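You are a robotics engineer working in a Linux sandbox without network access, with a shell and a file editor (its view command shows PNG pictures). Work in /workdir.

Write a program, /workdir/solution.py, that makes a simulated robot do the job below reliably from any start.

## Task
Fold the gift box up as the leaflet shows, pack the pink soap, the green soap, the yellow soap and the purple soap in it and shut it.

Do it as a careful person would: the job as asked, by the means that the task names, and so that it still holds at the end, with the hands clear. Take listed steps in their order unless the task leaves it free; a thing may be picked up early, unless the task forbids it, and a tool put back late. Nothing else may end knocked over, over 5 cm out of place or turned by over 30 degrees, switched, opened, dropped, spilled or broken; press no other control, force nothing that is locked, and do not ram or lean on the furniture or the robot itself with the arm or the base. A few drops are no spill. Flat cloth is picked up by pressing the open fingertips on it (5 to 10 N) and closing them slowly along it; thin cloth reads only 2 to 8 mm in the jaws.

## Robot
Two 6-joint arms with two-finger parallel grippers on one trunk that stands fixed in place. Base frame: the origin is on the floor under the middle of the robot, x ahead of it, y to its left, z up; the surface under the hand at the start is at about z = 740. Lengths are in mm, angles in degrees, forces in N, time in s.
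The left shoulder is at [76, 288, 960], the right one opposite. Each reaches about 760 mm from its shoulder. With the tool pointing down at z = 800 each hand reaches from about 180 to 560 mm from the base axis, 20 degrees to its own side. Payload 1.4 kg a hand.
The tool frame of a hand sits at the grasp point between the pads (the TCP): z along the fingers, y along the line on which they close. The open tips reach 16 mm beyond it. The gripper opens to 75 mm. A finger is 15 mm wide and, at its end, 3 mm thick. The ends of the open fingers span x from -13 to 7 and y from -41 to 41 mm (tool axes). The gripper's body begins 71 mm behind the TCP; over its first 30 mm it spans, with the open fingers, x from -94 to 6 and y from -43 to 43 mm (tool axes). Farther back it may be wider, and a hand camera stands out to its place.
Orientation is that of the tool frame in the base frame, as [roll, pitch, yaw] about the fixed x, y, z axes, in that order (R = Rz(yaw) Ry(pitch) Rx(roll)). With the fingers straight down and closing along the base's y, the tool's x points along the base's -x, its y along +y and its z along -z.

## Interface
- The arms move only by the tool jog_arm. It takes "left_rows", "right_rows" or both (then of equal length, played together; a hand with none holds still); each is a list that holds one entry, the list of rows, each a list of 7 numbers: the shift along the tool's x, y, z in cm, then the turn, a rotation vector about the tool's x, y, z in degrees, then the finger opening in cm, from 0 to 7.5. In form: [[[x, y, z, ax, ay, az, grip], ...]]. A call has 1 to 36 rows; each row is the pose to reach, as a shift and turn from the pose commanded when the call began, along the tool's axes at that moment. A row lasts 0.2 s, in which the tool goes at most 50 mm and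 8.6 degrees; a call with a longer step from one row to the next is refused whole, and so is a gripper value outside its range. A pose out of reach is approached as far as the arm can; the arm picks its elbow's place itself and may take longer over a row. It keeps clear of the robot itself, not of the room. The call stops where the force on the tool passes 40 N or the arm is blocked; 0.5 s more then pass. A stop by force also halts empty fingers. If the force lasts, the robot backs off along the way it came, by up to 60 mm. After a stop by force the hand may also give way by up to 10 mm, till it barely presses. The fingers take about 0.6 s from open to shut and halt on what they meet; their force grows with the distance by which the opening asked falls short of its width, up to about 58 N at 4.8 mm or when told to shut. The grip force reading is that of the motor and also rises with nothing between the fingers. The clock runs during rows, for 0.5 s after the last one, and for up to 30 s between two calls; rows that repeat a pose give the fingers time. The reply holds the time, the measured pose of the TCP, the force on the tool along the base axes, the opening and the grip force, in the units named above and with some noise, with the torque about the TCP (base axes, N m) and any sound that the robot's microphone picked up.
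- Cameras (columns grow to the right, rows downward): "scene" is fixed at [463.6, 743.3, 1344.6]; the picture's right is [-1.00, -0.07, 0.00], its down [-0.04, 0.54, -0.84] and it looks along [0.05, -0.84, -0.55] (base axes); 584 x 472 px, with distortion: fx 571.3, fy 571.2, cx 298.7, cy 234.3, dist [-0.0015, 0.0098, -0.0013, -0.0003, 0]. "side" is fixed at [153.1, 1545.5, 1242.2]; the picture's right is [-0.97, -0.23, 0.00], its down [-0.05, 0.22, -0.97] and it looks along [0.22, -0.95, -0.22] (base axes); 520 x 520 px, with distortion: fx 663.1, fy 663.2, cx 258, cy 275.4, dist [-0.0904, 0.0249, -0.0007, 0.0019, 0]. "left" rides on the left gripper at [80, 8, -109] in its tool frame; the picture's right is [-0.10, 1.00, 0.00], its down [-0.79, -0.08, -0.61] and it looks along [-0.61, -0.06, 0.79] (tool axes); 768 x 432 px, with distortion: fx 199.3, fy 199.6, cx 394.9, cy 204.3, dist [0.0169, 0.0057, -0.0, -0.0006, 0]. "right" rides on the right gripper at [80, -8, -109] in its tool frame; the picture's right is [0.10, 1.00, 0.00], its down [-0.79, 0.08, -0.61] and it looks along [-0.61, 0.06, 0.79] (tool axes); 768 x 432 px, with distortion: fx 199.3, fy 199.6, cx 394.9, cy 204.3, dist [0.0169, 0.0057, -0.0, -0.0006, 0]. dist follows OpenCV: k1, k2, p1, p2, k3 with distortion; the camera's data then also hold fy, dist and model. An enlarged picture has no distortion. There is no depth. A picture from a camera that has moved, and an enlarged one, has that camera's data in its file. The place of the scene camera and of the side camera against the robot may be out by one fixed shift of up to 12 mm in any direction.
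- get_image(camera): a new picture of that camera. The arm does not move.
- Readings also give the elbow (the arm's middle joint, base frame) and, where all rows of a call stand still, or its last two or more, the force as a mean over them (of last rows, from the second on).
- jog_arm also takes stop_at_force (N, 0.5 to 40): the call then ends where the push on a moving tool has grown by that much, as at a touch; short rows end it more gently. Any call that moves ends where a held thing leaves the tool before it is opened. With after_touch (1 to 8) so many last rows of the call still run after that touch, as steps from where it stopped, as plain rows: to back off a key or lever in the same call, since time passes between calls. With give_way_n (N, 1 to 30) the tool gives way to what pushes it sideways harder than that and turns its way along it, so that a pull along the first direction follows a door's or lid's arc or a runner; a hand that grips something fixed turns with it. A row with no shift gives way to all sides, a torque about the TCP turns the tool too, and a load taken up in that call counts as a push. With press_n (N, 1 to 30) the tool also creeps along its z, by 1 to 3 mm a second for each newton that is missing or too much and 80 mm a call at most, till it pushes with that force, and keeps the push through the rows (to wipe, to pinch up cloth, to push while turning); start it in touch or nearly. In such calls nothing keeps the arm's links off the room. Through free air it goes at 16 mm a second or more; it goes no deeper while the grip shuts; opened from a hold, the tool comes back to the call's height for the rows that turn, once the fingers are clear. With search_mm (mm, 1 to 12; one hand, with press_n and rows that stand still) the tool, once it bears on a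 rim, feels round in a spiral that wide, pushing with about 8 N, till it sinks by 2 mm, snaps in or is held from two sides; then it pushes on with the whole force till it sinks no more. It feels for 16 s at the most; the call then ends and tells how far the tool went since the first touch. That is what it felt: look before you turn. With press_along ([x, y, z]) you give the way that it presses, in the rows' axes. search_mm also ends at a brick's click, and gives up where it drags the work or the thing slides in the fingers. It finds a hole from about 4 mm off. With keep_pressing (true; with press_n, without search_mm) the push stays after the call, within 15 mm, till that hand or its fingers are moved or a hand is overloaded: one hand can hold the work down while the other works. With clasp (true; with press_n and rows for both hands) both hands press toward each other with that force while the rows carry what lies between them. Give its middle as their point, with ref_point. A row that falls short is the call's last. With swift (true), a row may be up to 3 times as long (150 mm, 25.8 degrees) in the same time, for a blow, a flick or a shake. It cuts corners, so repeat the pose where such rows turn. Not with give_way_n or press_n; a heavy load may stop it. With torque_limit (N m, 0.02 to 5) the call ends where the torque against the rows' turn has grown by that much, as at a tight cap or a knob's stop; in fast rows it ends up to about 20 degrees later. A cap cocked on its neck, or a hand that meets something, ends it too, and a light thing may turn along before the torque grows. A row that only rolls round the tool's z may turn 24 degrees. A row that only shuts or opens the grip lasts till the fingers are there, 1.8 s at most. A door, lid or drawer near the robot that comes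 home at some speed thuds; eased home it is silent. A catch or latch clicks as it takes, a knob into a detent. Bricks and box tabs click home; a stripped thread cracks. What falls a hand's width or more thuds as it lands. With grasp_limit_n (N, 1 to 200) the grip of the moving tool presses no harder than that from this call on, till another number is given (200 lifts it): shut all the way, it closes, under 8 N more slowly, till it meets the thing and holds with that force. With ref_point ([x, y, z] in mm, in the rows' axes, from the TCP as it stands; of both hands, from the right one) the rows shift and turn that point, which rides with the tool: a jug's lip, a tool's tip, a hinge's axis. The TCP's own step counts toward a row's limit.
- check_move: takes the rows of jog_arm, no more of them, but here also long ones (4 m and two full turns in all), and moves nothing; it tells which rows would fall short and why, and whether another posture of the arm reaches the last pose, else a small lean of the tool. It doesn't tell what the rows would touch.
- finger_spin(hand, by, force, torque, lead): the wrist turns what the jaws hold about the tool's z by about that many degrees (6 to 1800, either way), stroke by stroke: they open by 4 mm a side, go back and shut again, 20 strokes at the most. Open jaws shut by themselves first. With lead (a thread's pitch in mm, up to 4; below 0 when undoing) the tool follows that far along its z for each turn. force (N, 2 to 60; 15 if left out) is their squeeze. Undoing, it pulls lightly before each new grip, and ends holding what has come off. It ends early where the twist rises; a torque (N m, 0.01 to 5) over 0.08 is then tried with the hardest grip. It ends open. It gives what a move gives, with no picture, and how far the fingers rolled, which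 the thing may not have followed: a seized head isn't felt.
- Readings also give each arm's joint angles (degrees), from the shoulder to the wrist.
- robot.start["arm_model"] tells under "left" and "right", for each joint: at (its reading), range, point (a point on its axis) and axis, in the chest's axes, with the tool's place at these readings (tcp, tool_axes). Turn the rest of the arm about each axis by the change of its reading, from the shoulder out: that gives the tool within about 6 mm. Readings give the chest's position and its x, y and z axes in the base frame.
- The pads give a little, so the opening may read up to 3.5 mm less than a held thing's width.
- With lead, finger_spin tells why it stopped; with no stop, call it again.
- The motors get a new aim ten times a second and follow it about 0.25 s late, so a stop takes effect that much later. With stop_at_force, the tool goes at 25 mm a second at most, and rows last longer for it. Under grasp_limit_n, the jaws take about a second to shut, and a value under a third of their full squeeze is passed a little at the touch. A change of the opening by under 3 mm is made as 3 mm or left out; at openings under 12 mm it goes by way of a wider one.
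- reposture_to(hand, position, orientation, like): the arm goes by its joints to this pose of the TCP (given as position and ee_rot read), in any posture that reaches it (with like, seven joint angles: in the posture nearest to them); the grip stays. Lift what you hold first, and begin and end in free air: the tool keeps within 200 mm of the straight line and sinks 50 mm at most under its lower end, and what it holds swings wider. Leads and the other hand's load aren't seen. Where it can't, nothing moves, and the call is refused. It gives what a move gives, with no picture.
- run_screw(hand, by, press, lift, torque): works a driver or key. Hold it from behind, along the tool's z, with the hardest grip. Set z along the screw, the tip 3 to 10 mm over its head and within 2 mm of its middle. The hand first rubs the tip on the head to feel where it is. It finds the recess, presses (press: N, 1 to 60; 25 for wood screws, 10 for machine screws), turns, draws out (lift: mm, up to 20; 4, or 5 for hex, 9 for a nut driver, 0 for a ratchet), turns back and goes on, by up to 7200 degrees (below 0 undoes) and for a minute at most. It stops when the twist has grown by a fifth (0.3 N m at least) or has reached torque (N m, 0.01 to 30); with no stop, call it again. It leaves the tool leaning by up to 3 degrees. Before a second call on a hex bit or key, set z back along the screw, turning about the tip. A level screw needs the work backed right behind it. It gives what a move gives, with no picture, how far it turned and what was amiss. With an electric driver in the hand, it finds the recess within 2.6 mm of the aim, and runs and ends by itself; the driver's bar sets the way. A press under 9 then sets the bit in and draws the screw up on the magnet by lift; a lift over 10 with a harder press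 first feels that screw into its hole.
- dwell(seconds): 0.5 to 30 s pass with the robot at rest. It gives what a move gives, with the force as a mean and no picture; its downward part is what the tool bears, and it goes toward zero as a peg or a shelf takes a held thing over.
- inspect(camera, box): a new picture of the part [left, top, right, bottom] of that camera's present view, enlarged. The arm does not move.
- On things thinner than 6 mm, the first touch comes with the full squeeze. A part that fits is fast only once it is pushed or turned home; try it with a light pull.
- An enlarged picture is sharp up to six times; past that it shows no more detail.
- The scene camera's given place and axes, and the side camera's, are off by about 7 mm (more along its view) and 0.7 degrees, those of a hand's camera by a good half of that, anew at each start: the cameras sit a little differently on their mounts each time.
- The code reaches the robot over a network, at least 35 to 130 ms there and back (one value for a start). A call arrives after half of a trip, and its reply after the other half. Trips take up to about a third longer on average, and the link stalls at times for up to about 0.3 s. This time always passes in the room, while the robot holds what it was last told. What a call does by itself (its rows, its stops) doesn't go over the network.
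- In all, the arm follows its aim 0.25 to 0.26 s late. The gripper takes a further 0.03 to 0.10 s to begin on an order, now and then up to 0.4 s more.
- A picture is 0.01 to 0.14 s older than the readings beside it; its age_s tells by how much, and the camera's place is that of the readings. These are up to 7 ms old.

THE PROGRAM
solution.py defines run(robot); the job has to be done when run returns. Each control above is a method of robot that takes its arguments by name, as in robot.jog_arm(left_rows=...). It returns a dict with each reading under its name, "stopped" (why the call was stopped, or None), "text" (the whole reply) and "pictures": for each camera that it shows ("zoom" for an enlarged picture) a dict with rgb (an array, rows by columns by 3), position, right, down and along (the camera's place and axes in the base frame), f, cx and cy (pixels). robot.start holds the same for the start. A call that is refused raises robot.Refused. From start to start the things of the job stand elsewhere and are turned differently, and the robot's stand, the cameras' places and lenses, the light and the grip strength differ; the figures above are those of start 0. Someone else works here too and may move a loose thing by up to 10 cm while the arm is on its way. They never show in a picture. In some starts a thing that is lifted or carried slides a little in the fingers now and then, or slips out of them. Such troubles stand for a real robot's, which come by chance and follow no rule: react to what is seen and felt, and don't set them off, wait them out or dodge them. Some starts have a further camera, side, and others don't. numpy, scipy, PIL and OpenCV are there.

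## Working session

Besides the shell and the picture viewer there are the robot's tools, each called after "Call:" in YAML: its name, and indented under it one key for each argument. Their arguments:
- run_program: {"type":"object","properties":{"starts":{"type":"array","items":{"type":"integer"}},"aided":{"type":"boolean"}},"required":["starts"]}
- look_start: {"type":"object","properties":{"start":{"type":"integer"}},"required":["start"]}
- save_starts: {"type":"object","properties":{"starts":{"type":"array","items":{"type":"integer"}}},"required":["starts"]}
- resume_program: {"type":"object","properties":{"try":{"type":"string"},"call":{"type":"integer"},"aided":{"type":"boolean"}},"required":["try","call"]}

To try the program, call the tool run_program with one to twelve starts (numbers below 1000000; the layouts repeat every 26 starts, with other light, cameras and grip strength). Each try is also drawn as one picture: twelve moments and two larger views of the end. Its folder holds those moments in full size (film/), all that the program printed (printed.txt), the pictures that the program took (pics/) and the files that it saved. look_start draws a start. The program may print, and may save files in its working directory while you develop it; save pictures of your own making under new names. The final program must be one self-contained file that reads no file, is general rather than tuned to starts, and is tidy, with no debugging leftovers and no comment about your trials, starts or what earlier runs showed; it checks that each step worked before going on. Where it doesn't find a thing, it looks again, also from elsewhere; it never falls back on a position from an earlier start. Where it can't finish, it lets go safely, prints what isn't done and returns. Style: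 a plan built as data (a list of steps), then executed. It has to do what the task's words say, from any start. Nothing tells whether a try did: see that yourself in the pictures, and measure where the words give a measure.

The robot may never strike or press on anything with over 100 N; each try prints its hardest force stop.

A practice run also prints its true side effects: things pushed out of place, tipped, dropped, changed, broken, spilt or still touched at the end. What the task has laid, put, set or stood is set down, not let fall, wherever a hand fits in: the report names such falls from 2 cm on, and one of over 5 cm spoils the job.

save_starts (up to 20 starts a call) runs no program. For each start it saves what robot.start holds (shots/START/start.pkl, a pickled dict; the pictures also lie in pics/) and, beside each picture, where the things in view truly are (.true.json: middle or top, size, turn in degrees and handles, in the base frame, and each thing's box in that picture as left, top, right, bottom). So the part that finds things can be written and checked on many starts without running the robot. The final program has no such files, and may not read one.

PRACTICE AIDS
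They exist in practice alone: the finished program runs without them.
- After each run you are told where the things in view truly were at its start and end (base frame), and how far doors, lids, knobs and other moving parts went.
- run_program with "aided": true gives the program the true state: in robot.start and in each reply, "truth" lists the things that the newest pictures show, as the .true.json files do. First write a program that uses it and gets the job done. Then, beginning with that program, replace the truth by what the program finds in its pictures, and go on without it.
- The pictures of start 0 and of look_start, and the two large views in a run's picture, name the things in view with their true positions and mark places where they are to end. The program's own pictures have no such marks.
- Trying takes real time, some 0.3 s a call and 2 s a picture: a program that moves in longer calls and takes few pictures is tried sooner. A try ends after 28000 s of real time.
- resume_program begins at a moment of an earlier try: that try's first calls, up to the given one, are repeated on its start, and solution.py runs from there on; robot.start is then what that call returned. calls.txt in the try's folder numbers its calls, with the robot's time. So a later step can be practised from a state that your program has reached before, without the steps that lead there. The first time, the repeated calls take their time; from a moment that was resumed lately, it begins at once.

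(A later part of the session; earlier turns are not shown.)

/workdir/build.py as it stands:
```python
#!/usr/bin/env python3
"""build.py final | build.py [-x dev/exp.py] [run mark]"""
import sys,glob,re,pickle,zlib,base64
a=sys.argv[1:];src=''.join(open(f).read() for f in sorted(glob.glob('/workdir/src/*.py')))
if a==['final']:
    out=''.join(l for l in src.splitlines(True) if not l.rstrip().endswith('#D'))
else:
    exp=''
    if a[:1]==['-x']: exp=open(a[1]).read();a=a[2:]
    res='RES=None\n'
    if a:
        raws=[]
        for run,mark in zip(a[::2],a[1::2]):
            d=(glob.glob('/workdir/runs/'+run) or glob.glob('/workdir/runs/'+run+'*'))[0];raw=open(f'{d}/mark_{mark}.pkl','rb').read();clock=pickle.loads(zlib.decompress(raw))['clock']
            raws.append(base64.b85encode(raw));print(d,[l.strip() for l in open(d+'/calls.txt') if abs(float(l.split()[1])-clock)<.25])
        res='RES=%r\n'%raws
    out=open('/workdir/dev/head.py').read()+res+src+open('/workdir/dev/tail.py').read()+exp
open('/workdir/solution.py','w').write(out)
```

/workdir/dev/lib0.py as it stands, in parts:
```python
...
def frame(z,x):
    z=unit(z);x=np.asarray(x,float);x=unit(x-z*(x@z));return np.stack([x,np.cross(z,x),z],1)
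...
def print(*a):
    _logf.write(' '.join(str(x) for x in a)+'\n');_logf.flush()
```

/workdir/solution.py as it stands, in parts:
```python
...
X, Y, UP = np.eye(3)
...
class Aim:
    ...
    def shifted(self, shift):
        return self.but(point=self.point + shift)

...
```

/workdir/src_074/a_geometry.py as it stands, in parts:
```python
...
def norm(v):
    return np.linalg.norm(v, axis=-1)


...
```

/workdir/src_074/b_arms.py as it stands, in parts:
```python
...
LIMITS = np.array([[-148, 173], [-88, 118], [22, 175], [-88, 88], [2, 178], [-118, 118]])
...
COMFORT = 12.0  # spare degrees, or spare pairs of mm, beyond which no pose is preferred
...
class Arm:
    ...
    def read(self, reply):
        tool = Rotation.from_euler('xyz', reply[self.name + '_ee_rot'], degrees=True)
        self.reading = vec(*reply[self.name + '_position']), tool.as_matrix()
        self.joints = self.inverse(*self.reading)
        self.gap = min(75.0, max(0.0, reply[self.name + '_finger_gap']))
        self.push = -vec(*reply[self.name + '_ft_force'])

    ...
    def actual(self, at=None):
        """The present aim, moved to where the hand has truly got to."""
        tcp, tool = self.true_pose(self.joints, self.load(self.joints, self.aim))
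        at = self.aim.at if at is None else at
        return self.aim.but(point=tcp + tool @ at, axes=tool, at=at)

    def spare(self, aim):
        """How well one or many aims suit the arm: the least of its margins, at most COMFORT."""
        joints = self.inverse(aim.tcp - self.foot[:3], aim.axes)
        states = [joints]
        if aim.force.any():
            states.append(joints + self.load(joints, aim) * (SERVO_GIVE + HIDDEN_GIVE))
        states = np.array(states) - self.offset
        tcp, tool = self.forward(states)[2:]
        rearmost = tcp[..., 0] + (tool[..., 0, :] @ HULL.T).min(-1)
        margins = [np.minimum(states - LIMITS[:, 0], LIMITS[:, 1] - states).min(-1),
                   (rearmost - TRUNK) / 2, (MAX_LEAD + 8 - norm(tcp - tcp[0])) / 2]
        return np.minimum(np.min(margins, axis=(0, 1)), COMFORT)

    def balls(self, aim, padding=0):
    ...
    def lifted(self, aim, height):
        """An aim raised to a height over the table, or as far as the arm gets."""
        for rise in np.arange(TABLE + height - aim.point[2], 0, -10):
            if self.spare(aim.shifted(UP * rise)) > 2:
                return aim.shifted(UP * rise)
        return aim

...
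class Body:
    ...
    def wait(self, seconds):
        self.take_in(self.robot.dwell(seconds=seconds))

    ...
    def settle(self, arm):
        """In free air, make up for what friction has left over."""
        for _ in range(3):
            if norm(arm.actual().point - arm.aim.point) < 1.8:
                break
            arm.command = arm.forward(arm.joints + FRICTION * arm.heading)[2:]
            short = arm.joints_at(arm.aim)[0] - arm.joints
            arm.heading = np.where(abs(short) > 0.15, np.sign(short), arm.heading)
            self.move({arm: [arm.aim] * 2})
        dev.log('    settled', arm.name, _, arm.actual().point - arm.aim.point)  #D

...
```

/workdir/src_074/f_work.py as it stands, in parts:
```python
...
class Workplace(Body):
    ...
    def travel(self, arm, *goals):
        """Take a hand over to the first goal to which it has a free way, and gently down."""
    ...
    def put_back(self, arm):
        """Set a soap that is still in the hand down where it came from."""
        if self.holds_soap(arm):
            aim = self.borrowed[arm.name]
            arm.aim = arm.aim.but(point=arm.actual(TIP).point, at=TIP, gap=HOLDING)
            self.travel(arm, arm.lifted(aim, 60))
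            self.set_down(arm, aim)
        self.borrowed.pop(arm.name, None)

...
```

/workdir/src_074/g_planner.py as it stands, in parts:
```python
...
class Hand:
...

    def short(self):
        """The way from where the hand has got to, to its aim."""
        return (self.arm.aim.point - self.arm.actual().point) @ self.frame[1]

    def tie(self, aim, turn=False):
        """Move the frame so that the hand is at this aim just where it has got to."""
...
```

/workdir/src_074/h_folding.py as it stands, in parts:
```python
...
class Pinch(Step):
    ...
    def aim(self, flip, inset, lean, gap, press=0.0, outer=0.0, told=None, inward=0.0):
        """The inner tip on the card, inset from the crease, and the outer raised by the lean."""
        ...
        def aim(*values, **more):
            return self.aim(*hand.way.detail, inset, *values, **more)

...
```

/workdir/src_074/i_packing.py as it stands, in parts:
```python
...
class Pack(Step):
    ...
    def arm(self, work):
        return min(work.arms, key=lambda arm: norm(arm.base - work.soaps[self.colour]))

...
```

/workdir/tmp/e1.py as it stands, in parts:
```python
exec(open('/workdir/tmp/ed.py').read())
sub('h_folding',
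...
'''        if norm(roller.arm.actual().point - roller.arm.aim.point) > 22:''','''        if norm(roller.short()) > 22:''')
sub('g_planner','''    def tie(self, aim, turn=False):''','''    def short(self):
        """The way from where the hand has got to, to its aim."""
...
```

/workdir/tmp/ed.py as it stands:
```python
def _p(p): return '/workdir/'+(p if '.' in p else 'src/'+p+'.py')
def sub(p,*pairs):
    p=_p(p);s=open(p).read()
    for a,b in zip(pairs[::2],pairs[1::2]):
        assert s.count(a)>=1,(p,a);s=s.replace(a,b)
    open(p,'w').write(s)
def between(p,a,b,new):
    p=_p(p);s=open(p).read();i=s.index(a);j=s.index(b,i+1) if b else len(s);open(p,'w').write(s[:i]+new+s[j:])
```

```bash
cd /workdir; cp tmp/mock.txt tmp/mock_074.txt; cat > tmp/e2.py <<'E'
exec(open('/workdir/tmp/ed.py').read())
sub('b_arms',
'''        """How well one or many aims suit the arm: the least of its margins, at most COMFORT."""
''','''        """How well one or many aims suit the arm: the least of its margins, at most COMFORT.

        The elbow's margin counts less, since a stretched arm is unsteady.
        """
''',
'''        return np.minimum(np.min(margins, axis=(0, 1)), COMFORT)
''','''        bend = 0.55 * (states[0, ..., 2] - LIMITS[2, 0])
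        return np.minimum(np.min(margins, axis=(0, 1)), np.minimum(bend, COMFORT))
''',
'''    def spare(self, aim):''','''    def short(self):
        """The way from where the hand has got to, to its aim."""
        return self.aim.point - self.actual().point

    def spare(self, aim):''',
'''        """In free air, make up for what friction has left over."""
        for _ in range(3):
            if norm(arm.actual().point - arm.aim.point) < 1.8:
                break
''','''        """In free air, let a hand come to rest and make up for what friction has left over."""
        for _ in range(3):
            if norm(arm.short()) > 7:
                self.wait(1)
            if norm(arm.short()) < 1.8:
                break
''')
sub('g_planner','''        """The way from where the hand has got to, to its aim."""
        return (self.arm.aim.point - self.arm.actual().point) @ self.frame[1]
''','''        return self.arm.short() @ self.frame[1]
''')
sub('f_work','''            self.travel(arm, arm.lifted(aim, 60))
''','''            self.travel(arm, arm.lifted(aim, 60))
            self.settle(arm)
''')
E
python3 tmp/e2.py && grep -n "spare(" src/*.py | cut -c1-170; ./build.py; time ./mockall
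```

```text
src/b_arms.py:167:    def spare(self, aim):
src/b_arms.py:206:            if self.spare(aim.shifted(UP * rise)) > 2:
src/f_work.py:90:        gaps = [apart(balls, other.balls(other.aim, PADDING)) - 8, 8 * (arm.spare(aim) + 2)]
src/f_work.py:162:            if arm.spare(aim) > 8 and self.clearance(arm, aim) > 35:
src/g_planner.py:73:            margins = [values[alive], arm.spare(aim.placed(origin, axes)),
src/i_packing.py:58:            spare = min(arm.spare(aim), arm.spare(above(aim, 30)))
Still running in the background as job /tmp/bash_jobs.1000/624dc23fc526 (pid 19216).
```

```bash
cd /workdir; cat /tmp/bash_jobs.1000/624dc23fc526/stdout | tail -8; echo; python3 - <<'E'
a={l.split()[0]:l.split('|')[0] for l in open('/workdir/tmp/mock_074.txt')};b={l.split()[0]:l.split('|')[0] for l in open('/workdir/tmp/mock.txt')}
print('same plan:',[k for k in a if a[k]==b.get(k)])
for k in ('2','7','24','13'): print(a[k]);print(b[k])
E
```

```text
src/b_arms.py:167:    def spare(self, aim):
src/b_arms.py:206:            if self.spare(aim.shifted(UP * rise)) > 2:
src/f_work.py:90:        gaps = [apart(balls, other.balls(other.aim, PADDING)) - 8, 8 * (arm.spare(aim) + 2)]
src/f_work.py:162:            if arm.spare(aim) > 8 and self.clearance(arm, aim) > 35:
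src/g_planner.py:73:            margins = [values[alive], arm.spare(aim.placed(origin, axes)),
src/i_packing.py:58:            spare = min(arm.spare(aim), arm.spare(above(aim, 30)))
0:6 1:5 2:6 3:6 4:6 5:6 6:5 7:7 8:5 9:4 10:4 11:9 12:6 13:9 14:6 15:8 16:7 17:6 18:6 19:6 20:8 21:8 22:6 23:5 24:5 25:6 
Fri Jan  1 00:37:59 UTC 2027
same plan: ['8', '13', '17', '24']
2 (391, 85, -64) Pil >403,204,136 Pil Ealr Ealr Ealr >443,224,-173 Ealr >403,224,26 Frrl >363,144,-3 Rorl Lol Pil >483,104,56 Pil Pil >423,44,16 Earl Barl pi-40,-16 gr-15,21 ye17,-17 pu40,22 Shrl 
2 (391, 85, -64) Pil >403,204,136 Pil Ealr Ealr Ealr >443,224,-173 Ealr >403,224,26 Frrl >363,144,-3 Rorl Lol Pil >483,104,56 Pil Pil >383,64,6 Earl Barl pi-40,-16 gr-16,22 ye16,-16 pu40,22 Shrl 
7 (490, 179, -90) Pil >437,217,-109 Pil Ealr >397,217,-39 Earl Earl >437,217,10 Earl Frrl >377,137,-9 Rorl Lol Pil >517,117,60 Pil Pil >357,137,0 Earl Barl pi-40,-17 gr-15,21 ye17,-17 pu40,21 Shrl 
7 (490, 179, -90) Pil >437,217,-109 Pil Ealr >397,217,-39 Earl Earl >437,217,10 Earl Frrl >377,137,-9 Rorl Lol Pil >517,117,60 Pil Pil >417,117,-19 Earl Barl pi-39,-16 gr-16,21 ye17,-17 pu41,22 >377,77,10 Shrl 
24 (502, 113, -23) >429,199,-22 Pil >429,199,127 Pil Ealr Ealr >429,159,7 Earl Earl Frrl Rorl Lol Pil >549,139,67 Pil Pil >489,19,17 Earl Barl pi-40,-16 gr-16,22 ye17,-17 pu41,21 Shrl 
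24 (502, 113, -23) >429,199,-22 Pil >429,199,127 Pil Ealr Ealr >429,159,7 Earl Earl Frrl Rorl Lol Pil >549,139,67 Pil Pil >489,19,17 Earl Barl pi-40,-16 gr-16,22 ye17,-17 pu41,21 Shrl 
13 (454, 32, 5) >421,143,5 Pil >421,203,135 Pil Ealr Ealr Ealr >441,83,175 Ealr Frlr >421,83,-144 Rolr Lol >501,63,135 Pir Pir >381,63,175 Pir Ealr >381,123,175 Balr pi-39,-17 >381,43,-144 gr-15,21 ye16,-16 pu40,21 >361,83,165 Shlr 
13 (454, 32, 5) >421,143,5 Pil >421,203,135 Pil Ealr Ealr Ealr >441,83,175 Ealr Frlr >421,83,-144 Rolr Lol >501,63,135 Pir Pir >381,63,175 Pir Ealr >381,123,175 Balr pi-39,-17 >381,43,-144 gr-15,21 ye16,-16 pu40,21 >361,83,165 Shlr 
```

```bash
cd /workdir; python3 - <<'E'
exec(open('/workdir/tmp/ed.py').read())
sub('b_arms','if self.spare(aim.shifted(UP * rise)) > 2:','if self.spare(aim.shifted(UP * rise)) > 1:')
E
./build.py final; cp solution.py tmp/final_075.py; cp -r src src_075; python3 -c "
import importlib.util as u;s=u.spec_from_file_location('s','solution.py');m=u.module_from_spec(s);import sys;sys.modules['s']=m;s.loader.exec_module(m);print(len(m.PLAN))"; diff tmp/final_074.py solution.py
```

```text
10
303a304,307
>     def short(self):
>         """The way from where the hand has got to, to its aim."""
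>         return self.aim.point - self.actual().point
> 
305c309,312
<         """How well one or many aims suit the arm: the least of its margins, at most COMFORT."""
---
>         """How well one or many aims suit the arm: the least of its margins, at most COMFORT.
> 
>         The elbow's margin counts less, since a stretched arm is unsteady.
>         """
315c322,323
<         return np.minimum(np.min(margins, axis=(0, 1)), COMFORT)
---
>         bend = 0.55 * (states[0, ..., 2] - LIMITS[2, 0])
>         return np.minimum(np.min(margins, axis=(0, 1)), np.minimum(bend, COMFORT))
339c347
<             if self.spare(aim.shifted(UP * rise)) > 2:
---
>             if self.spare(aim.shifted(UP * rise)) > 1:
467c475
<         """In free air, make up for what friction has left over."""
---
>         """In free air, let a hand come to rest and make up for what friction has left over."""
469c477,479
<             if norm(arm.actual().point - arm.aim.point) < 1.8:
---
>             if norm(arm.short()) > 7:
>                 self.wait(1)
>             if norm(arm.short()) < 1.8:
1300a1311
>             self.settle(arm)
1411,1412c1422
<         """The way from where the hand has got to, to its aim."""
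<         return (self.arm.aim.point - self.arm.actual().point) @ self.frame[1]
---
>         return self.arm.short() @ self.frame[1]
```

Call:
run_program:
  starts: [130,131,132,133,135,136,137,139,140,141,143,180]

```text
start 130: the program ran to its end; ended at 1147 s after 833 calls; force stops 0; side effects: none; picture: runs/075_start130/film.png
truly, at the start (base frame, mm): gift box middle [457.0, 23.0, 741.0], turned 77.0 degrees; soap middle [645.0, -198.0, 754.0], turned -99.0 degrees; gift box inside top [456.0, 24.0, 743.0], turned 77.0 degrees; soap middle [578.0, -188.0, 754.0], turned -59.0 degrees; soap middle [510.0, -178.0, 754.0], turned -19.0 degrees; soap middle [443.0, -168.0, 754.0], turned 21.0 degrees; gift box lid middle [296.0, 62.0, 741.0], turned to -0.0 degrees (shut 90.0, open 0.0); gift box left lid wing middle [270.0, -34.0, 741.0], turned to 0.0 degrees (shut 90.0, open 0.0); gift box lid flap middle [222.0, 79.0, 741.0], turned to -0.0 degrees (shut 90.0, open 0.0); gift box back wall middle [374.0, 43.0, 741.0], turned to -0.0 degrees (shut 90.0, open 0.0); gift box left back ear middle [349.0, -64.0, 741.0], turned to 0.0 degrees (shut 90.0, open 0.0); gift box right lid wing middle [316.0, 159.0, 741.0], turned to 0.0 degrees (shut 90.0, open 0.0); gift box right back ear middle [400.0, 150.0, 741.0], turned to 0.0 degrees (shut 90.0, open 0.0); gift box left side middle [432.0, -84.0, 741.0], turned to 0.0 degrees (shut 90.0, open 0.0); gift box right side middle [483.0, 131.0, 741.0], turned to -0.0 degrees (shut 90.0, open 0.0); soap tray middle [544.0, -183.0, 745.0], turned 81.0 degrees
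truly, at the end (base frame, mm): gift box middle [421.0, 46.0, 741.0], turned 22.0 degrees; soap middle [388.0, 15.0, 753.0], turned -18.0 degrees; gift box inside top [421.0, 47.0, 743.0], turned 22.0 degrees; soap middle [399.0, 58.0, 753.0], turned 88.0 degrees; soap middle [443.0, 35.0, 753.0], turned 154.0 degrees; soap middle [451.0, 79.0, 753.0], turned -178.0 degrees; washcloth middle [476.0, 517.0, 761.0], its own corners [[522.0, 461.0, 743.0], [434.0, 521.0, 743.0], [405.0, 631.0, 749.0], [601.0, 521.0, 745.0]], 40% lying open; wing nut middle [561.0, -450.0, 758.0], turned 180.0 degrees; wing nut middle [561.0, -500.0, 758.0], turned 180.0 degrees; wing nut middle [561.0, -400.0, 758.0], turned 180.0 degrees; wing nut middle [561.0, -550.0, 758.0], turned 180.0 degrees; soap tray middle [541.0, -183.0, 745.0], turned 82.0 degrees; parts holder middle [679.0, -475.0, 750.0], turned -90.0 degrees; short wall middle [709.0, -450.0, 773.0], turned 180.0 degrees; long wall middle [709.0, -500.0, 773.0], turned 180.0 degrees; short wall middle [709.0, -400.0, 773.0], turned 180.0 degrees
truly, parts that move: gift box lid turns from 90 (shut) to 0 (open) degrees: -0 at the start, -0 to 94.6 on the way, 94.6 at the end; gift box left lid wing turns from 90 (shut) to 0 (open) degrees: 0 at the start, 0 to 160.3 on the way, 89.7 at the end; gift box lid flap turns from 90 (shut) to 0 (open) degrees: -0 at the start, -0 to 120 on the way, 85 at the end; gift box back wall turns from 90 (shut) to 0 (open) degrees: -0 at the start, -0.4 to 90.5 on the way, 87.5 at the end; gift box left back ear turns from 90 (shut) to 0 (open) degrees: 0 at the start, -7.2 to 158.4 on the way, 89.4 at the end; gift box right lid wing turns from 90 (shut) to 0 (open) degrees: 0 at the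 start, 0 to 160.5 on the way, 90.2 at the end; gift box right back ear turns from 90 (shut) to 0 (open) degrees: 0 at the start, -6.7 to 159.1 on the way, 89.4 at the end; gift box left side turns from 90 (shut) to 0 (open) degrees: 0 at the start, 0 to 138 on the way, 89.8 at the end

start 131: the program ran to its end; ended at 1209 s after 856 calls; force stops 0; side effects: none; picture: runs/075_start131/film.png
truly, at the start (base frame, mm): gift box middle [432.0, 251.0, 741.0], turned 0.0 degrees; soap middle [350.0, -82.0, 754.0], turned 108.0 degrees; gift box inside top [432.0, 252.0, 743.0], turned 0.0 degrees; soap middle [414.0, -61.0, 754.0], turned 148.0 degrees; soap middle [479.0, -39.0, 754.0], turned -172.0 degrees; soap middle [543.0, -18.0, 754.0], turned -132.0 degrees; soap tray middle [446.0, -50.0, 745.0], turned -72.0 degrees; gift box left front ear middle [321.0, 164.0, 741.0], turned to -0.0 degrees (shut 90.0, open 0.0); gift box left side middle [321.0, 251.0, 741.0], turned to -0.0 degrees (shut 90.0, open 0.0); gift box front wall middle [431.0, 165.0, 741.0], turned to -0.0 degrees (shut 90.0, open 0.0); gift box wall top middle [431.0, 138.0, 741.0], turned to -0.0 degrees (shut 90.0, open 0.0); gift box inner wall middle [431.0, 111.0, 741.0], turned to -0.0 degrees (shut 90.0, open 0.0); gift box left back ear middle [322.0, 337.0, 741.0], turned to 0.0 degrees (shut 90.0, open 0.0); wing nut middle [511.0, -250.0, 758.0], turned 180.0 degrees; gift box back wall middle [432.0, 336.0, 741.0], turned to -0.0 degrees (shut 90.0, open 0.0); wing nut middle [511.0, -300.0, 758.0], turned 180.0 degrees
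truly, at the end (base frame, mm): gift box middle [383.0, 121.0, 741.0], turned 5.0 degrees; soap middle [345.0, 99.0, 753.0], turned -115.0 degrees; gift box inside top [382.0, 123.0, 743.0], turned 5.0 degrees; soap middle [365.0, 138.0, 753.0], turned -82.0 degrees; soap middle [401.0, 106.0, 753.0], turned -38.0 degrees; soap middle [421.0, 144.0, 753.0], turned -68.0 degrees; wing nut middle [511.0, -400.0, 758.0], turned 180.0 degrees; wing nut middle [511.0, -350.0, 758.0], turned 180.0 degrees; wing nut middle [511.0, -300.0, 758.0], turned 180.0 degrees; washcloth middle [426.0, 667.0, 761.0], its own corners [[472.0, 611.0, 743.0], [384.0, 671.0, 743.0], [355.0, 781.0, 749.0], [551.0, 671.0, 745.0]], 40% lying open; wing nut middle [511.0, -250.0, 758.0], turned 180.0 degrees; gift box back wall middle [377.0, 184.0, 766.0], turned to 87.5 degrees (shut 90.0, open 0.0); gift box right back ear middle [437.0, 184.0, 766.0], turned to 89.4 degrees (shut 90.0, open 0.0); gift box left back ear middle [318.0, 174.0, 766.0], turned to 89.4 degrees (shut 90.0, open 0.0); long wall middle [659.0, -400.0, 773.0], turned 180.0 degrees; long wall middle [659.0, -350.0, 773.0], turned 180.0 degrees
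truly, parts that move: gift box left front ear turns from 90 (shut) to 0 (open) degrees: -0 at the start, -6.7 to 141.2 on the way, 89.6 at the end; gift box left side turns from 90 (shut) to 0 (open) degrees: -0 at the start, -0 to 137.7 on the way, 89.5 at the end; gift box front wall turns from 90 (shut) to 0 (open) degrees: -0 at the start, -0 to 90.6 on the way, 89.4 at the end; gift box wall top turns from 90 (shut) to 0 (open) degrees: -0 at the start, -0.3 to 93.9 on the way, 91 at the end; gift box inner wall turns from 90 (shut) to 0 (open) degrees: -0 at the start, -0 to 114.7 on the way, 88.1 at the end; gift box left back ear turns from 90 (shut) to 0 (open) degrees: 0 at the start, -6.7 to 157.5 on the way, 89.4 at the end; gift box back wall turns from 90 (shut) to 0 (open) degrees: -0 at the start, -0.5 to 90.5 on the way, 87.5 at the end; gift box left lid wing turns from 90 (shut) to 0 (open) degrees: 0 at the start, 0 to 161.3 on the way, 90.6 at the end

start 132: the program ran to its end; ended at 1326 s after 977 calls; force stops 0; side effects: none; picture: runs/075_start132/film.png
truly, at the start (base frame, mm): gift box middle [391.0, 85.0, 741.0], turned -64.0 degrees; soap middle [281.0, -158.0, 754.0], turned 100.0 degrees; gift box inside top [392.0, 86.0, 743.0], turned -64.0 degrees; soap middle [348.0, -146.0, 754.0], turned 140.0 degrees; soap middle [415.0, -134.0, 754.0], turned 180.0 degrees; soap middle [482.0, -123.0, 754.0], turned -140.0 degrees; soap tray middle [382.0, -140.0, 745.0], turned -80.0 degrees; gift box right front ear middle [360.0, -53.0, 741.0], turned to -0.0 degrees (shut 90.0, open 0.0); gift box wall top middle [289.0, 36.0, 741.0], turned to -0.0 degrees (shut 90.0, open 0.0); gift box inner wall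 middle [264.0, 24.0, 741.0], turned to -0.0 degrees (shut 90.0, open 0.0); gift box front wall middle [313.0, 48.0, 741.0], turned to -0.0 degrees (shut 90.0, open 0.0); gift box left front ear middle [264.0, 146.0, 741.0], turned to -0.0 degrees (shut 90.0, open 0.0); gift box right side middle [439.0, -15.0, 741.0], turned to -0.0 degrees (shut 90.0, open 0.0); wing nut middle [461.0, -350.0, 758.0], turned 180.0 degrees; gift box left side middle [343.0, 185.0, 741.0], turned to -0.0 degrees (shut 90.0, open 0.0); wing nut middle [461.0, -400.0, 758.0], turned 180.0 degrees
truly, at the end (base frame, mm): gift box middle [441.0, 36.0, 741.0], turned 25.0 degrees; soap middle [411.0, 8.0, 753.0], turned 145.0 degrees; gift box inside top [441.0, 38.0, 743.0], turned 25.0 degrees; soap middle [417.0, 51.0, 753.0], turned -61.0 degrees; soap middle [463.0, 31.0, 753.0], turned -164.0 degrees; soap middle [469.0, 73.0, 753.0], turned 30.0 degrees; washcloth middle [376.0, 565.0, 759.0], its own corners [[421.0, 511.0, 743.0], [334.0, 571.0, 743.0], [305.0, 681.0, 749.0], [512.0, 559.0, 745.0]], 42% lying open; wing nut middle [461.0, -500.0, 758.0], turned 180.0 degrees; wing nut middle [461.0, -450.0, 758.0], turned 180.0 degrees; wing nut middle [461.0, -400.0, 758.0], turned 180.0 degrees; wing nut middle [461.0, -350.0, 758.0], turned 180.0 degrees; long wall middle [609.0, -500.0, 773.0], turned 180.0 degrees; long wall middle [609.0, -450.0, 773.0], turned 180.0 degrees; parts holder middle [579.0, -425.0, 750.0], turned -90.0 degrees; short wall middle [609.0, -400.0, 773.0], turned 180.0 degrees; short wall middle [609.0, -350.0, 773.0], turned 180.0 degrees
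truly, parts that move: gift box right front ear turns from 90 (shut) to 0 (open) degrees: -0 at the start, -5.6 to 141.1 on the way, 89.6 at the end; gift box wall top turns from 90 (shut) to 0 (open) degrees: -0 at the start, -0.3 to 93.8 on the way, 92.1 at the end; gift box inner wall turns from 90 (shut) to 0 (open) degrees: -0 at the start, -0 to 111.3 on the way, 87.1 at the end; gift box front wall turns from 90 (shut) to 0 (open) degrees: -0 at the start, -0.5 to 90.6 on the way, 89.4 at the end; gift box left front ear turns from 90 (shut) to 0 (open) degrees: -0 at the start, -5.3 to 143.8 on the way, 89.6 at the end; gift box right side turns from 90 (shut) to 0 (open) degrees: -0 at the start, -0 to 137.2 on the way, 89.6 at the end; gift box left side turns from 90 (shut) to 0 (open) degrees: -0 at the start, -0 to 137.1 on the way, 89.6 at the end; gift box right back ear turns from 90 (shut) to 0 (open) degrees: 0 at the start, -5.6 to 162.8 on the way, 89.4 at the end

start 133: the program ran to its end; ended at 1263 s after 992 calls; force stops 0; side effects: none; picture: runs/075_start133/film.png
truly, at the start (base frame, mm): gift box middle [444.0, 162.0, 741.0], turned 23.0 degrees; soap middle [256.0, -160.0, 754.0], turned 91.0 degrees; gift box inside top [444.0, 164.0, 743.0], turned 23.0 degrees; soap middle [324.0, -159.0, 754.0], turned 131.0 degrees; soap middle [392.0, -158.0, 754.0], turned 171.0 degrees; soap middle [460.0, -157.0, 754.0], turned -149.0 degrees; gift box left side middle [342.0, 119.0, 741.0], turned to -0.0 degrees (shut 90.0, open 0.0); soap tray middle [358.0, -158.0, 745.0], turned -89.0 degrees; gift box left front ear middle [377.0, 39.0, 741.0], turned to -0.0 degrees (shut 90.0, open 0.0); gift box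 left back ear middle [309.0, 198.0, 741.0], turned to 0.0 degrees (shut 90.0, open 0.0); gift box front wall middle [478.0, 83.0, 741.0], turned to -0.0 degrees (shut 90.0, open 0.0); gift box wall top middle [488.0, 58.0, 741.0], turned to -0.0 degrees (shut 90.0, open 0.0); gift box back wall middle [411.0, 241.0, 741.0], turned to -0.0 degrees (shut 90.0, open 0.0); gift box inner wall middle [499.0, 33.0, 741.0], turned to -0.0 degrees (shut 90.0, open 0.0); gift box left lid wing middle [287.0, 279.0, 741.0], turned to 0.0 degrees (shut 90.0, open 0.0); gift box lid middle [380.0, 316.0, 741.0], turned to -0.0 degrees (shut 90.0, open 0.0)
truly, at the end (base frame, mm): gift box middle [400.0, 62.0, 741.0], turned 5.0 degrees; soap middle [361.0, 41.0, 753.0], turned 98.0 degrees; gift box inside top [400.0, 64.0, 743.0], turned 5.0 degrees; soap middle [381.0, 82.0, 753.0], turned -88.0 degrees; soap middle [418.0, 49.0, 753.0], turned -34.0 degrees; soap middle [442.0, 96.0, 753.0], turned 1.0 degrees; washcloth middle [426.0, 567.0, 761.0], its own corners [[472.0, 511.0, 743.0], [384.0, 571.0, 743.0], [355.0, 681.0, 749.0], [551.0, 571.0, 745.0]], 40% lying open; wing nut middle [511.0, -450.0, 758.0], turned 180.0 degrees; wing nut middle [511.0, -500.0, 758.0], turned 180.0 degrees; wing nut middle [511.0, -400.0, 758.0], turned 180.0 degrees; wing nut middle [511.0, -350.0, 758.0], turned 180.0 degrees; gift box back wall middle [394.0, 124.0, 766.0], turned to 87.5 degrees (shut 90.0, open 0.0); parts holder middle [629.0, -425.0, 750.0], turned -90.0 degrees; gift box left back ear middle [335.0, 115.0, 766.0], turned to 89.4 degrees (shut 90.0, open 0.0); long wall middle [659.0, -450.0, 773.0], turned 180.0 degrees; gift box right back ear middle [454.0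, 126.0, 766.0], turned to 89.4 degrees (shut 90.0, open 0.0)
truly, parts that move: gift box left side turns from 90 (shut) to 0 (open) degrees: -0 at the start, -0 to 138.7 on the way, 89.6 at the end; gift box left front ear turns from 90 (shut) to 0 (open) degrees: -0 at the start, -8.7 to 145.5 on the way, 89.6 at the end; gift box left back ear turns from 90 (shut) to 0 (open) degrees: 0 at the start, -8.6 to 155.7 on the way, 89.4 at the end; gift box front wall turns from 90 (shut) to 0 (open) degrees: -0 at the start, -0.1 to 90.6 on the way, 89.4 at the end; gift box wall top turns from 90 (shut) to 0 (open) degrees: -0 at the start, -0.3 to 92.9 on the way, 91.6 at the end; gift box back wall turns from 90 (shut) to 0 (open) degrees: -0 at the start, -0.7 to 90.5 on the way, 87.5 at the end; gift box inner wall turns from 90 (shut) to 0 (open) degrees: -0 at the start, -0 to 112.9 on the way, 87.6 at the end; gift box left lid wing turns from 90 (shut) to 0 (open) degrees: 0 at the start, 0 to 163 on the way, 92 at the end

start 135: the program ran to its end; ended at 1198 s after 803 calls; force stops 0; side effects: none; picture: runs/075_start135/film.png
truly, at the start (base frame, mm): gift box middle [440.0, 179.0, 741.0], turned -9.0 degrees; soap middle [283.0, -105.0, 754.0], turned 69.0 degrees; gift box inside top [441.0, 180.0, 743.0], turned -9.0 degrees; soap middle [347.0, -129.0, 754.0], turned 109.0 degrees; soap middle [410.0, -153.0, 754.0], turned 149.0 degrees; soap middle [474.0, -177.0, 754.0], turned -171.0 degrees; gift box left front ear middle [317.0, 111.0, 741.0], turned to -0.0 degrees (shut 90.0, open 0.0); soap tray middle [378.0, -141.0, 745.0], turned -111.0 degrees; gift box left side middle [331.0, 197.0, 741.0],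 turned to -0.0 degrees (shut 90.0, open 0.0); gift box wall top middle [422.0, 67.0, 741.0], turned to -0.0 degrees (shut 90.0, open 0.0); gift box front wall middle [426.0, 94.0, 741.0], turned to -0.0 degrees (shut 90.0, open 0.0); gift box inner wall middle [417.0, 41.0, 741.0], turned to -0.0 degrees (shut 90.0, open 0.0); gift box left back ear middle [345.0, 281.0, 741.0], turned to 0.0 degrees (shut 90.0, open 0.0); gift box right front ear middle [535.0, 74.0, 741.0], turned to -0.0 degrees (shut 90.0, open 0.0); gift box back wall middle [454.0, 263.0, 741.0], turned to -0.0 degrees (shut 90.0, open 0.0); wing nut middle [511.0, -350.0, 758.0], turned 180.0 degrees
truly, at the end (base frame, mm): gift box middle [438.0, 30.0, 741.0], turned 22.0 degrees; soap middle [408.0, -1.0, 753.0], turned 81.0 degrees; gift box inside top [437.0, 32.0, 743.0], turned 22.0 degrees; soap middle [416.0, 45.0, 753.0], turned -94.0 degrees; soap middle [460.0, 23.0, 753.0], turned -29.0 degrees; soap middle [466.0, 67.0, 753.0], turned 6.0 degrees; washcloth middle [426.0, 567.0, 761.0], its own corners [[472.0, 511.0, 743.0], [384.0, 571.0, 743.0], [355.0, 681.0, 749.0], [551.0, 571.0, 745.0]], 40% lying open; wing nut middle [511.0, -500.0, 758.0], turned 180.0 degrees; wing nut middle [511.0, -450.0, 758.0], turned 180.0 degrees; wing nut middle [511.0, -400.0, 758.0], turned 180.0 degrees; wing nut middle [511.0, -350.0, 758.0], turned 180.0 degrees; long wall middle [659.0, -500.0, 773.0], turned 180.0 degrees; parts holder middle [629.0, -425.0, 750.0], turned -90.0 degrees; long wall middle [659.0, -450.0, 773.0], turned 180.0 degrees; short wall middle [659.0, -400.0, 773.0], turned 180.0 degrees
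truly, parts that move: gift box left front ear turns from 90 (shut) to 0 (open) degrees: -0 at the start, -3.3 to 145.8 on the way, 89.6 at the end; gift box left side turns from 90 (shut) to 0 (open) degrees: -0 at the start, -0 to 136.1 on the way, 89.6 at the end; gift box wall top turns from 90 (shut) to 0 (open) degrees: -0 at the start, -0.3 to 93.7 on the way, 92.2 at the end; gift box front wall turns from 90 (shut) to 0 (open) degrees: -0 at the start, -0.2 to 90.6 on the way, 89.4 at the end; gift box inner wall turns from 90 (shut) to 0 (open) degrees: -0 at the start, -0 to 112.3 on the way, 87 at the end; gift box left back ear turns from 90 (shut) to 0 (open) degrees: 0 at the start, -3.3 to 156.9 on the way, 89.4 at the end; gift box right front ear turns from 90 (shut) to 0 (open) degrees: -0 at the start, -7.5 to 141.8 on the way, 89.6 at the end; gift box back wall turns from 90 (shut) to 0 (open) degrees: -0 at the start, -0.4 to 90.5 on the way, 87.5 at the end

start 136: the program ran to its end; ended at 1132 s after 822 calls; force stops 0; side effects: none; picture: runs/075_start136/film.png
truly, at the start (base frame, mm): gift box middle [402.0, 166.0, 741.0], turned 21.0 degrees; soap middle [367.0, -309.0, 754.0], turned 171.0 degrees; gift box inside top [402.0, 167.0, 743.0], turned 21.0 degrees; soap middle [378.0, -241.0, 754.0], turned -149.0 degrees; soap middle [388.0, -174.0, 754.0], turned -109.0 degrees; soap middle [398.0, -107.0, 754.0], turned -69.0 degrees; soap tray middle [383.0, -208.0, 745.0], turned -9.0 degrees; gift box left front ear middle [331.0, 44.0, 741.0], turned to -0.0 degrees (shut 90.0, open 0.0); gift box left side middle [299.0, 125.0, 741.0], turned to -0.0 degrees (shut 90.0, open 0.0); gift box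 left back ear middle [268.0, 205.0, 741.0], turned to 0.0 degrees (shut 90.0, open 0.0); gift box front wall middle [433.0, 86.0, 741.0], turned to -0.0 degrees (shut 90.0, open 0.0); gift box wall top middle [443.0, 60.0, 741.0], turned to -0.0 degrees (shut 90.0, open 0.0); gift box inner wall middle [453.0, 35.0, 741.0], turned to -0.0 degrees (shut 90.0, open 0.0); wing nut middle [511.0, -350.0, 758.0], turned 180.0 degrees; gift box back wall middle [371.0, 246.0, 741.0], turned to -0.0 degrees (shut 90.0, open 0.0); gift box left lid wing middle [248.0, 287.0, 741.0], turned to 0.0 degrees (shut 90.0, open 0.0)
truly, at the end (base frame, mm): gift box middle [416.0, 53.0, 741.0], turned 18.0 degrees; soap middle [380.0, 21.0, 753.0], turned -1.0 degrees; gift box inside top [416.0, 54.0, 743.0], turned 18.0 degrees; soap middle [394.0, 66.0, 753.0], turned 33.0 degrees; soap middle [439.0, 39.0, 753.0], turned 79.0 degrees; soap middle [448.0, 83.0, 753.0], turned 78.0 degrees; washcloth middle [426.0, 567.0, 761.0], its own corners [[472.0, 511.0, 743.0], [384.0, 571.0, 743.0], [355.0, 681.0, 749.0], [551.0, 571.0, 745.0]], 40% lying open; wing nut middle [511.0, -450.0, 758.0], turned 180.0 degrees; wing nut middle [511.0, -500.0, 758.0], turned 180.0 degrees; wing nut middle [511.0, -400.0, 758.0], turned 180.0 degrees; wing nut middle [511.0, -350.0, 758.0], turned 180.0 degrees; soap tray middle [383.0, -208.0, 745.0], turned -9.0 degrees; parts holder middle [629.0, -425.0, 750.0], turned -90.0 degrees; long wall middle [659.0, -450.0, 773.0], turned 180.0 degrees; long wall middle [659.0, -500.0, 773.0], turned 180.0 degrees; short wall middle [659.0, -400.0, 773.0], turned 180.0 degrees
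truly, parts that move: gift box left front ear turns from 90 (shut) to 0 (open) degrees: -0 at the start, -7.3 to 142.6 on the way, 89.6 at the end; gift box left side turns from 90 (shut) to 0 (open) degrees: -0 at the start, -0 to 138 on the way, 89.5 at the end; gift box left back ear turns from 90 (shut) to 0 (open) degrees: 0 at the start, -7.2 to 162.5 on the way, 89.4 at the end; gift box front wall turns from 90 (shut) to 0 (open) degrees: -0 at the start, -0.2 to 90.7 on the way, 89.4 at the end; gift box wall top turns from 90 (shut) to 0 (open) degrees: -0 at the start, -0.3 to 90.5 on the way, 88.7 at the end; gift box inner wall turns from 90 (shut) to 0 (open) degrees: -0 at the start, -0 to 117.6 on the way, 90.5 at the end; gift box back wall turns from 90 (shut) to 0 (open) degrees: -0 at the start, -0.3 to 90.6 on the way, 87.5 at the end; gift box left lid wing turns from 90 (shut) to 0 (open) degrees: 0 at the start, 0 to 163.3 on the way, 91.5 at the end

start 137: the program ran to its end; ended at 1399 s after 976 calls; force stops 0; side effects: none; picture: runs/075_start137/film.png
truly, at the start (base frame, mm): gift box middle [490.0, 179.0, 741.0], turned -90.0 degrees; soap middle [404.0, -28.0, 754.0], turned -24.0 degrees; gift box inside top [491.0, 179.0, 743.0], turned -90.0 degrees; soap middle [376.0, -90.0, 754.0], turned 16.0 degrees; soap middle [348.0, -152.0, 754.0], turned 56.0 degrees; soap middle [320.0, -214.0, 754.0], turned 96.0 degrees; soap tray middle [362.0, -121.0, 745.0], turned 156.0 degrees; gift box inner wall middle [350.0, 179.0, 741.0], turned to -0.0 degrees (shut 90.0, open 0.0); gift box wall top middle [377.0, 179.0, 741.0], turned to -0.0 degrees (shut 90.0, open 0.0); gift box front wall middle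 [404.0, 179.0, 741.0], turned to -0.0 degrees (shut 90.0, open 0.0); gift box right front ear middle [402.0, 69.0, 741.0], turned to -0.0 degrees (shut 90.0, open 0.0); wing nut middle [561.0, -300.0, 758.0], turned 180.0 degrees; gift box left front ear middle [402.0, 290.0, 741.0], turned to -0.0 degrees (shut 90.0, open 0.0); gift box right side middle [490.0, 68.0, 741.0], turned to -0.0 degrees (shut 90.0, open 0.0); wing nut middle [561.0, -350.0, 758.0], turned 180.0 degrees; gift box left side middle [490.0, 290.0, 741.0], turned to -0.0 degrees (shut 90.0, open 0.0)
truly, at the end (base frame, mm): gift box middle [357.0, 122.0, 741.0], turned 6.0 degrees; soap middle [318.0, 103.0, 753.0], turned 28.0 degrees; gift box inside top [357.0, 124.0, 743.0], turned 6.0 degrees; soap middle [341.0, 144.0, 753.0], turned 158.0 degrees; soap middle [377.0, 107.0, 753.0], turned -138.0 degrees; soap middle [396.0, 148.0, 753.0], turned -103.0 degrees; washcloth middle [476.0, 617.0, 761.0], its own corners [[522.0, 561.0, 743.0], [434.0, 621.0, 743.0], [405.0, 731.0, 749.0], [601.0, 621.0, 745.0]], 40% lying open; wing nut middle [561.0, -450.0, 758.0], turned 180.0 degrees; wing nut middle [561.0, -400.0, 758.0], turned 180.0 degrees; wing nut middle [561.0, -350.0, 758.0], turned 180.0 degrees; wing nut middle [561.0, -300.0, 758.0], turned 180.0 degrees; gift box back wall middle [351.0, 185.0, 766.0], turned to 87.5 degrees (shut 90.0, open 0.0); soap tray middle [362.0, -121.0, 745.0], turned 156.0 degrees; gift box right back ear middle [411.0, 187.0, 766.0], turned to 89.4 degrees (shut 90.0, open 0.0); gift box left back ear middle [292.0, 175.0, 766.0], turned to 89.4 degrees (shut 90.0, open 0.0); parts holder middle [679.0, -375.0, 750.0], turned -90.0 degrees
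truly, parts that move: gift box inner wall turns from 90 (shut) to 0 (open) degrees: -0 at the start, -0 to 113 on the way, 88.7 at the end; gift box wall top turns from 90 (shut) to 0 (open) degrees: -0 at the start, -0.3 to 93.2 on the way, 90.5 at the end; gift box front wall turns from 90 (shut) to 0 (open) degrees: -0 at the start, -0 to 90.6 on the way, 89.4 at the end; gift box right front ear turns from 90 (shut) to 0 (open) degrees: -0 at the start, -7.6 to 138.6 on the way, 89.6 at the end; gift box left front ear turns from 90 (shut) to 0 (open) degrees: -0 at the start, -7.9 to 141.6 on the way, 89.6 at the end; gift box right side turns from 90 (shut) to 0 (open) degrees: -0 at the start, -0 to 138.2 on the way, 89.6 at the end; gift box left side turns from 90 (shut) to 0 (open) degrees: -0 at the start, -0 to 138.3 on the way, 89.6 at the end; gift box left back ear turns from 90 (shut) to 0 (open) degrees: 0 at the start, -7.9 to 156.7 on the way, 89.4 at the end

start 139: the program ran to its end; ended at 1653 s after 1270 calls; force stops 0; side effects: none; picture: runs/075_start139/film.png
truly, at the start (base frame, mm): gift box middle [417.0, 64.0, 741.0], turned 5.0 degrees; soap middle [589.0, -236.0, 754.0], turned -100.0 degrees; gift box inside top [417.0, 66.0, 743.0], turned 5.0 degrees; soap middle [522.0, -224.0, 754.0], turned -60.0 degrees; soap middle [456.0, -212.0, 754.0], turned -20.0 degrees; soap middle [389.0, -200.0, 754.0], turned 20.0 degrees; gift box left side middle [307.0, 54.0, 741.0], turned to -0.0 degrees (shut 90.0, open 0.0); gift box left back ear middle [300.0, 139.0, 741.0], turned to 0.0 degrees (shut 90.0, open 0.0); gift box left front ear middle [315.0, -33.0, 741.0], turned to -0.0 degrees (shut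 90.0, open 0.0); gift box left lid wing middle [303.0, 224.0, 741.0], turned to 0.0 degrees (shut 90.0, open 0.0); gift box back wall middle [410.0, 150.0, 741.0], turned to -0.0 degrees (shut 90.0, open 0.0); gift box front wall middle [425.0, -21.0, 741.0], turned to -0.0 degrees (shut 90.0, open 0.0); gift box wall top middle [427.0, -48.0, 741.0], turned to -0.0 degrees (shut 90.0, open 0.0); gift box inner wall middle [430.0, -75.0, 741.0], turned to -0.0 degrees (shut 90.0, open 0.0); gift box lid middle [402.0, 230.0, 741.0], turned to -0.0 degrees (shut 90.0, open 0.0); gift box right side middle [528.0, 74.0, 741.0], turned to -0.0 degrees (shut 90.0, open 0.0)
truly, at the end (base frame, mm): gift box middle [413.0, -38.0, 741.0], turned 4.0 degrees; soap middle [359.0, -12.0, 753.0], turned 44.0 degrees; gift box inside top [413.0, -37.0, 743.0], turned 4.0 degrees; soap middle [396.0, 3.0, 753.0], turned 34.0 degrees; soap middle [424.0, -22.0, 753.0], turned 147.0 degrees; soap middle [457.0, -3.0, 753.0], turned 168.0 degrees; washcloth middle [426.0, 517.0, 761.0], its own corners [[472.0, 461.0, 743.0], [384.0, 521.0, 743.0], [355.0, 631.0, 749.0], [551.0, 521.0, 745.0]], 40% lying open; wing nut middle [511.0, -450.0, 758.0], turned 180.0 degrees; wing nut middle [511.0, -400.0, 758.0], turned 180.0 degrees; wing nut middle [511.0, -500.0, 758.0], turned 180.0 degrees; wing nut middle [511.0, -550.0, 758.0], turned 180.0 degrees; soap tray middle [489.0, -218.0, 745.0], turned 80.0 degrees; parts holder middle [629.0, -475.0, 750.0], turned -90.0 degrees; short wall middle [659.0, -450.0, 773.0], turned 180.0 degrees; short wall middle [659.0, -400.0, 773.0], turned 180.0 degrees; long wall middle [659.0, -500.0, 773.0], turned 180.0 degrees
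truly, parts that move: gift box left side turns from 90 (shut) to 0 (open) degrees: -0 at the start, -0 to 134.1 on the way, 89.8 at the end; gift box left back ear turns from 90 (shut) to 0 (open) degrees: 0 at the start, 0 to 159.6 on the way, 91.4 at the end; gift box left front ear turns from 90 (shut) to 0 (open) degrees: -0 at the start, -0 to 142.5 on the way, 89.6 at the end; gift box left lid wing turns from 90 (shut) to 0 (open) degrees: 0 at the start, 0 to 160.1 on the way, 86.5 at the end; gift box back wall turns from 90 (shut) to 0 (open) degrees: -0 at the start, -0.3 to 90.5 on the way, 51.5 at the end; gift box front wall turns from 90 (shut) to 0 (open) degrees: -0 at the start, -1.4 to 90.6 on the way, 89.4 at the end; gift box wall top turns from 90 (shut) to 0 (open) degrees: -0 at the start, -0.3 to 96.5 on the way, 94.3 at the end; gift box inner wall turns from 90 (shut) to 0 (open) degrees: -0 at the start, -0 to 111.5 on the way, 84.9 at the end
Stopped: it did not work to shut the lid. Not done: shut the lid

start 140: the program ran to its end; ended at 1194 s after 925 calls; force stops 0; side effects: none; picture: runs/075_start140/film.png
truly, at the start (base frame, mm): gift box middle [470.0, 127.0, 741.0], turned 79.0 degrees; soap middle [395.0, -256.0, 754.0], turned 89.0 degrees; gift box inside top [469.0, 127.0, 743.0], turned 79.0 degrees; soap middle [463.0, -257.0, 754.0], turned 129.0 degrees; soap middle [531.0, -258.0, 754.0], turned 169.0 degrees; soap middle [599.0, -258.0, 754.0], turned -151.0 degrees; gift box left lid wing middle [285.0, 62.0, 741.0], turned to 0.0 degrees (shut 90.0, open 0.0); gift box left back ear middle [365.0, 35.0, 741.0], turned to 0.0 degrees (shut 90.0, open 0.0); gift box lid middle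 [307.0, 159.0, 741.0], turned to -0.0 degrees (shut 90.0, open 0.0); gift box lid flap middle [233.0, 174.0, 741.0], turned to 0.0 degrees (shut 90.0, open 0.0); gift box left side middle [449.0, 18.0, 741.0], turned to -0.0 degrees (shut 90.0, open 0.0); gift box back wall middle [386.0, 143.0, 741.0], turned to -0.0 degrees (shut 90.0, open 0.0); gift box right lid wing middle [324.0, 257.0, 741.0], turned to 0.0 degrees (shut 90.0, open 0.0); gift box left front ear middle [535.0, 1.0, 741.0], turned to -0.0 degrees (shut 90.0, open 0.0); gift box right back ear middle [408.0, 251.0, 741.0], turned to 0.0 degrees (shut 90.0, open 0.0); gift box front wall middle [555.0, 110.0, 741.0], turned to -0.0 degrees (shut 90.0, open 0.0)
truly, at the end (base frame, mm): gift box middle [467.0, 11.0, 741.0], turned 22.0 degrees; soap middle [437.0, -21.0, 753.0], turned -99.0 degrees; gift box inside top [467.0, 12.0, 743.0], turned 22.0 degrees; soap middle [447.0, 24.0, 753.0], turned -64.0 degrees; soap middle [489.0, 0.0, 753.0], turned -19.0 degrees; soap middle [497.0, 46.0, 753.0], turned 6.0 degrees; washcloth middle [426.0, 517.0, 761.0], its own corners [[472.0, 461.0, 743.0], [384.0, 521.0, 743.0], [355.0, 631.0, 749.0], [551.0, 521.0, 745.0]], 40% lying open; wing nut middle [511.0, -550.0, 758.0], turned 180.0 degrees; wing nut middle [511.0, -500.0, 758.0], turned 180.0 degrees; wing nut middle [511.0, -450.0, 758.0], turned 180.0 degrees; wing nut middle [511.0, -400.0, 758.0], turned 180.0 degrees; soap tray middle [494.0, -259.0, 745.0], turned -90.0 degrees; parts holder middle [629.0, -475.0, 750.0], turned -90.0 degrees; long wall middle [659.0, -550.0, 773.0], turned 180.0 degrees; long wall middle [659.0, -500.0, 773.0], turned 180.0 degrees; short wall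 middle [659.0, -450.0, 773.0], turned 180.0 degrees
truly, parts that move: gift box left lid wing turns from 90 (shut) to 0 (open) degrees: 0 at the start, 0 to 163.6 on the way, 92.7 at the end; gift box left back ear turns from 90 (shut) to 0 (open) degrees: 0 at the start, -8.1 to 157.6 on the way, 89.4 at the end; gift box lid turns from 90 (shut) to 0 (open) degrees: -0 at the start, -0.1 to 93.7 on the way, 93.7 at the end; gift box lid flap turns from 90 (shut) to 0 (open) degrees: 0 at the start, 0 to 125.4 on the way, 85.9 at the end; gift box left side turns from 90 (shut) to 0 (open) degrees: -0 at the start, -0 to 138.5 on the way, 90.2 at the end; gift box back wall turns from 90 (shut) to 0 (open) degrees: -0 at the start, -0.9 to 90.5 on the way, 87.4 at the end; gift box right lid wing turns from 90 (shut) to 0 (open) degrees: 0 at the start, 0 to 161.3 on the way, 91.2 at the end; gift box left front ear turns from 90 (shut) to 0 (open) degrees: -0 at the start, -8.2 to 142.8 on the way, 89.6 at the end

start 141: the program ran to its end; ended at 837 s after 519 calls; force stops 0; side effects: none; picture: runs/075_start141/film.png
truly, at the start (base frame, mm): gift box middle [577.0, 180.0, 741.0], turned 41.0 degrees; soap middle [505.0, -68.0, 754.0], turned 5.0 degrees; gift box inside top [576.0, 181.0, 743.0], turned 41.0 degrees; soap middle [511.0, -136.0, 754.0], turned 45.0 degrees; soap middle [517.0, -204.0, 754.0], turned 85.0 degrees; soap middle [523.0, -272.0, 754.0], turned 125.0 degrees; gift box left lid wing middle [390.0, 241.0, 741.0], turned to 0.0 degrees (shut 90.0, open 0.0); gift box left back ear middle [437.0, 171.0, 741.0], turned to 0.0 degrees (shut 90.0, open 0.0); gift box left side middle [493.0, 107.0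, 741.0], turned to -0.0 degrees (shut 90.0, open 0.0); gift box lid middle [467.0, 305.0, 741.0], turned to -0.0 degrees (shut 90.0, open 0.0); gift box back wall middle [520.0, 244.0, 741.0], turned to -0.0 degrees (shut 90.0, open 0.0); gift box left front ear middle [551.0, 41.0, 741.0], turned to -0.0 degrees (shut 90.0, open 0.0); gift box lid flap middle [417.0, 362.0, 741.0], turned to 0.0 degrees (shut 90.0, open 0.0)
truly, at the end (base frame, mm): gift box middle [419.0, 109.0, 742.0], turned -27.0 degrees; soap middle [505.0, -68.0, 754.0], turned 5.0 degrees; gift box inside top [420.0, 110.0, 743.0], turned -27.0 degrees; soap middle [511.0, -136.0, 754.0], turned 45.0 degrees; soap middle [517.0, -204.0, 754.0], turned 85.0 degrees; soap middle [523.0, -272.0, 754.0], turned 125.0 degrees; gift box left lid wing middle [407.0, 304.0, 742.0], turned to 0.3 degrees (shut 90.0, open 0.0); washcloth middle [576.0, 567.0, 761.0], its own corners [[622.0, 511.0, 743.0], [534.0, 571.0, 743.0], [505.0, 681.0, 749.0], [701.0, 571.0, 745.0]], 40% lying open; wing nut middle [661.0, -450.0, 758.0], turned 180.0 degrees; wing nut middle [661.0, -500.0, 758.0], turned 180.0 degrees; wing nut middle [661.0, -400.0, 758.0], turned 180.0 degrees; wing nut middle [661.0, -350.0, 758.0], turned 180.0 degrees; gift box lid flap middle [529.0, 324.0, 742.0], turned to 0.0 degrees (shut 90.0, open 0.0); soap tray middle [514.0, -170.0, 745.0], turned -175.0 degrees; gift box left back ear middle [392.0, 188.0, 766.0], turned to 89.3 degrees (shut 90.0, open 0.0); gift box lid middle [495.0, 256.0, 742.0], turned to 0.0 degrees (shut 90.0, open 0.0)
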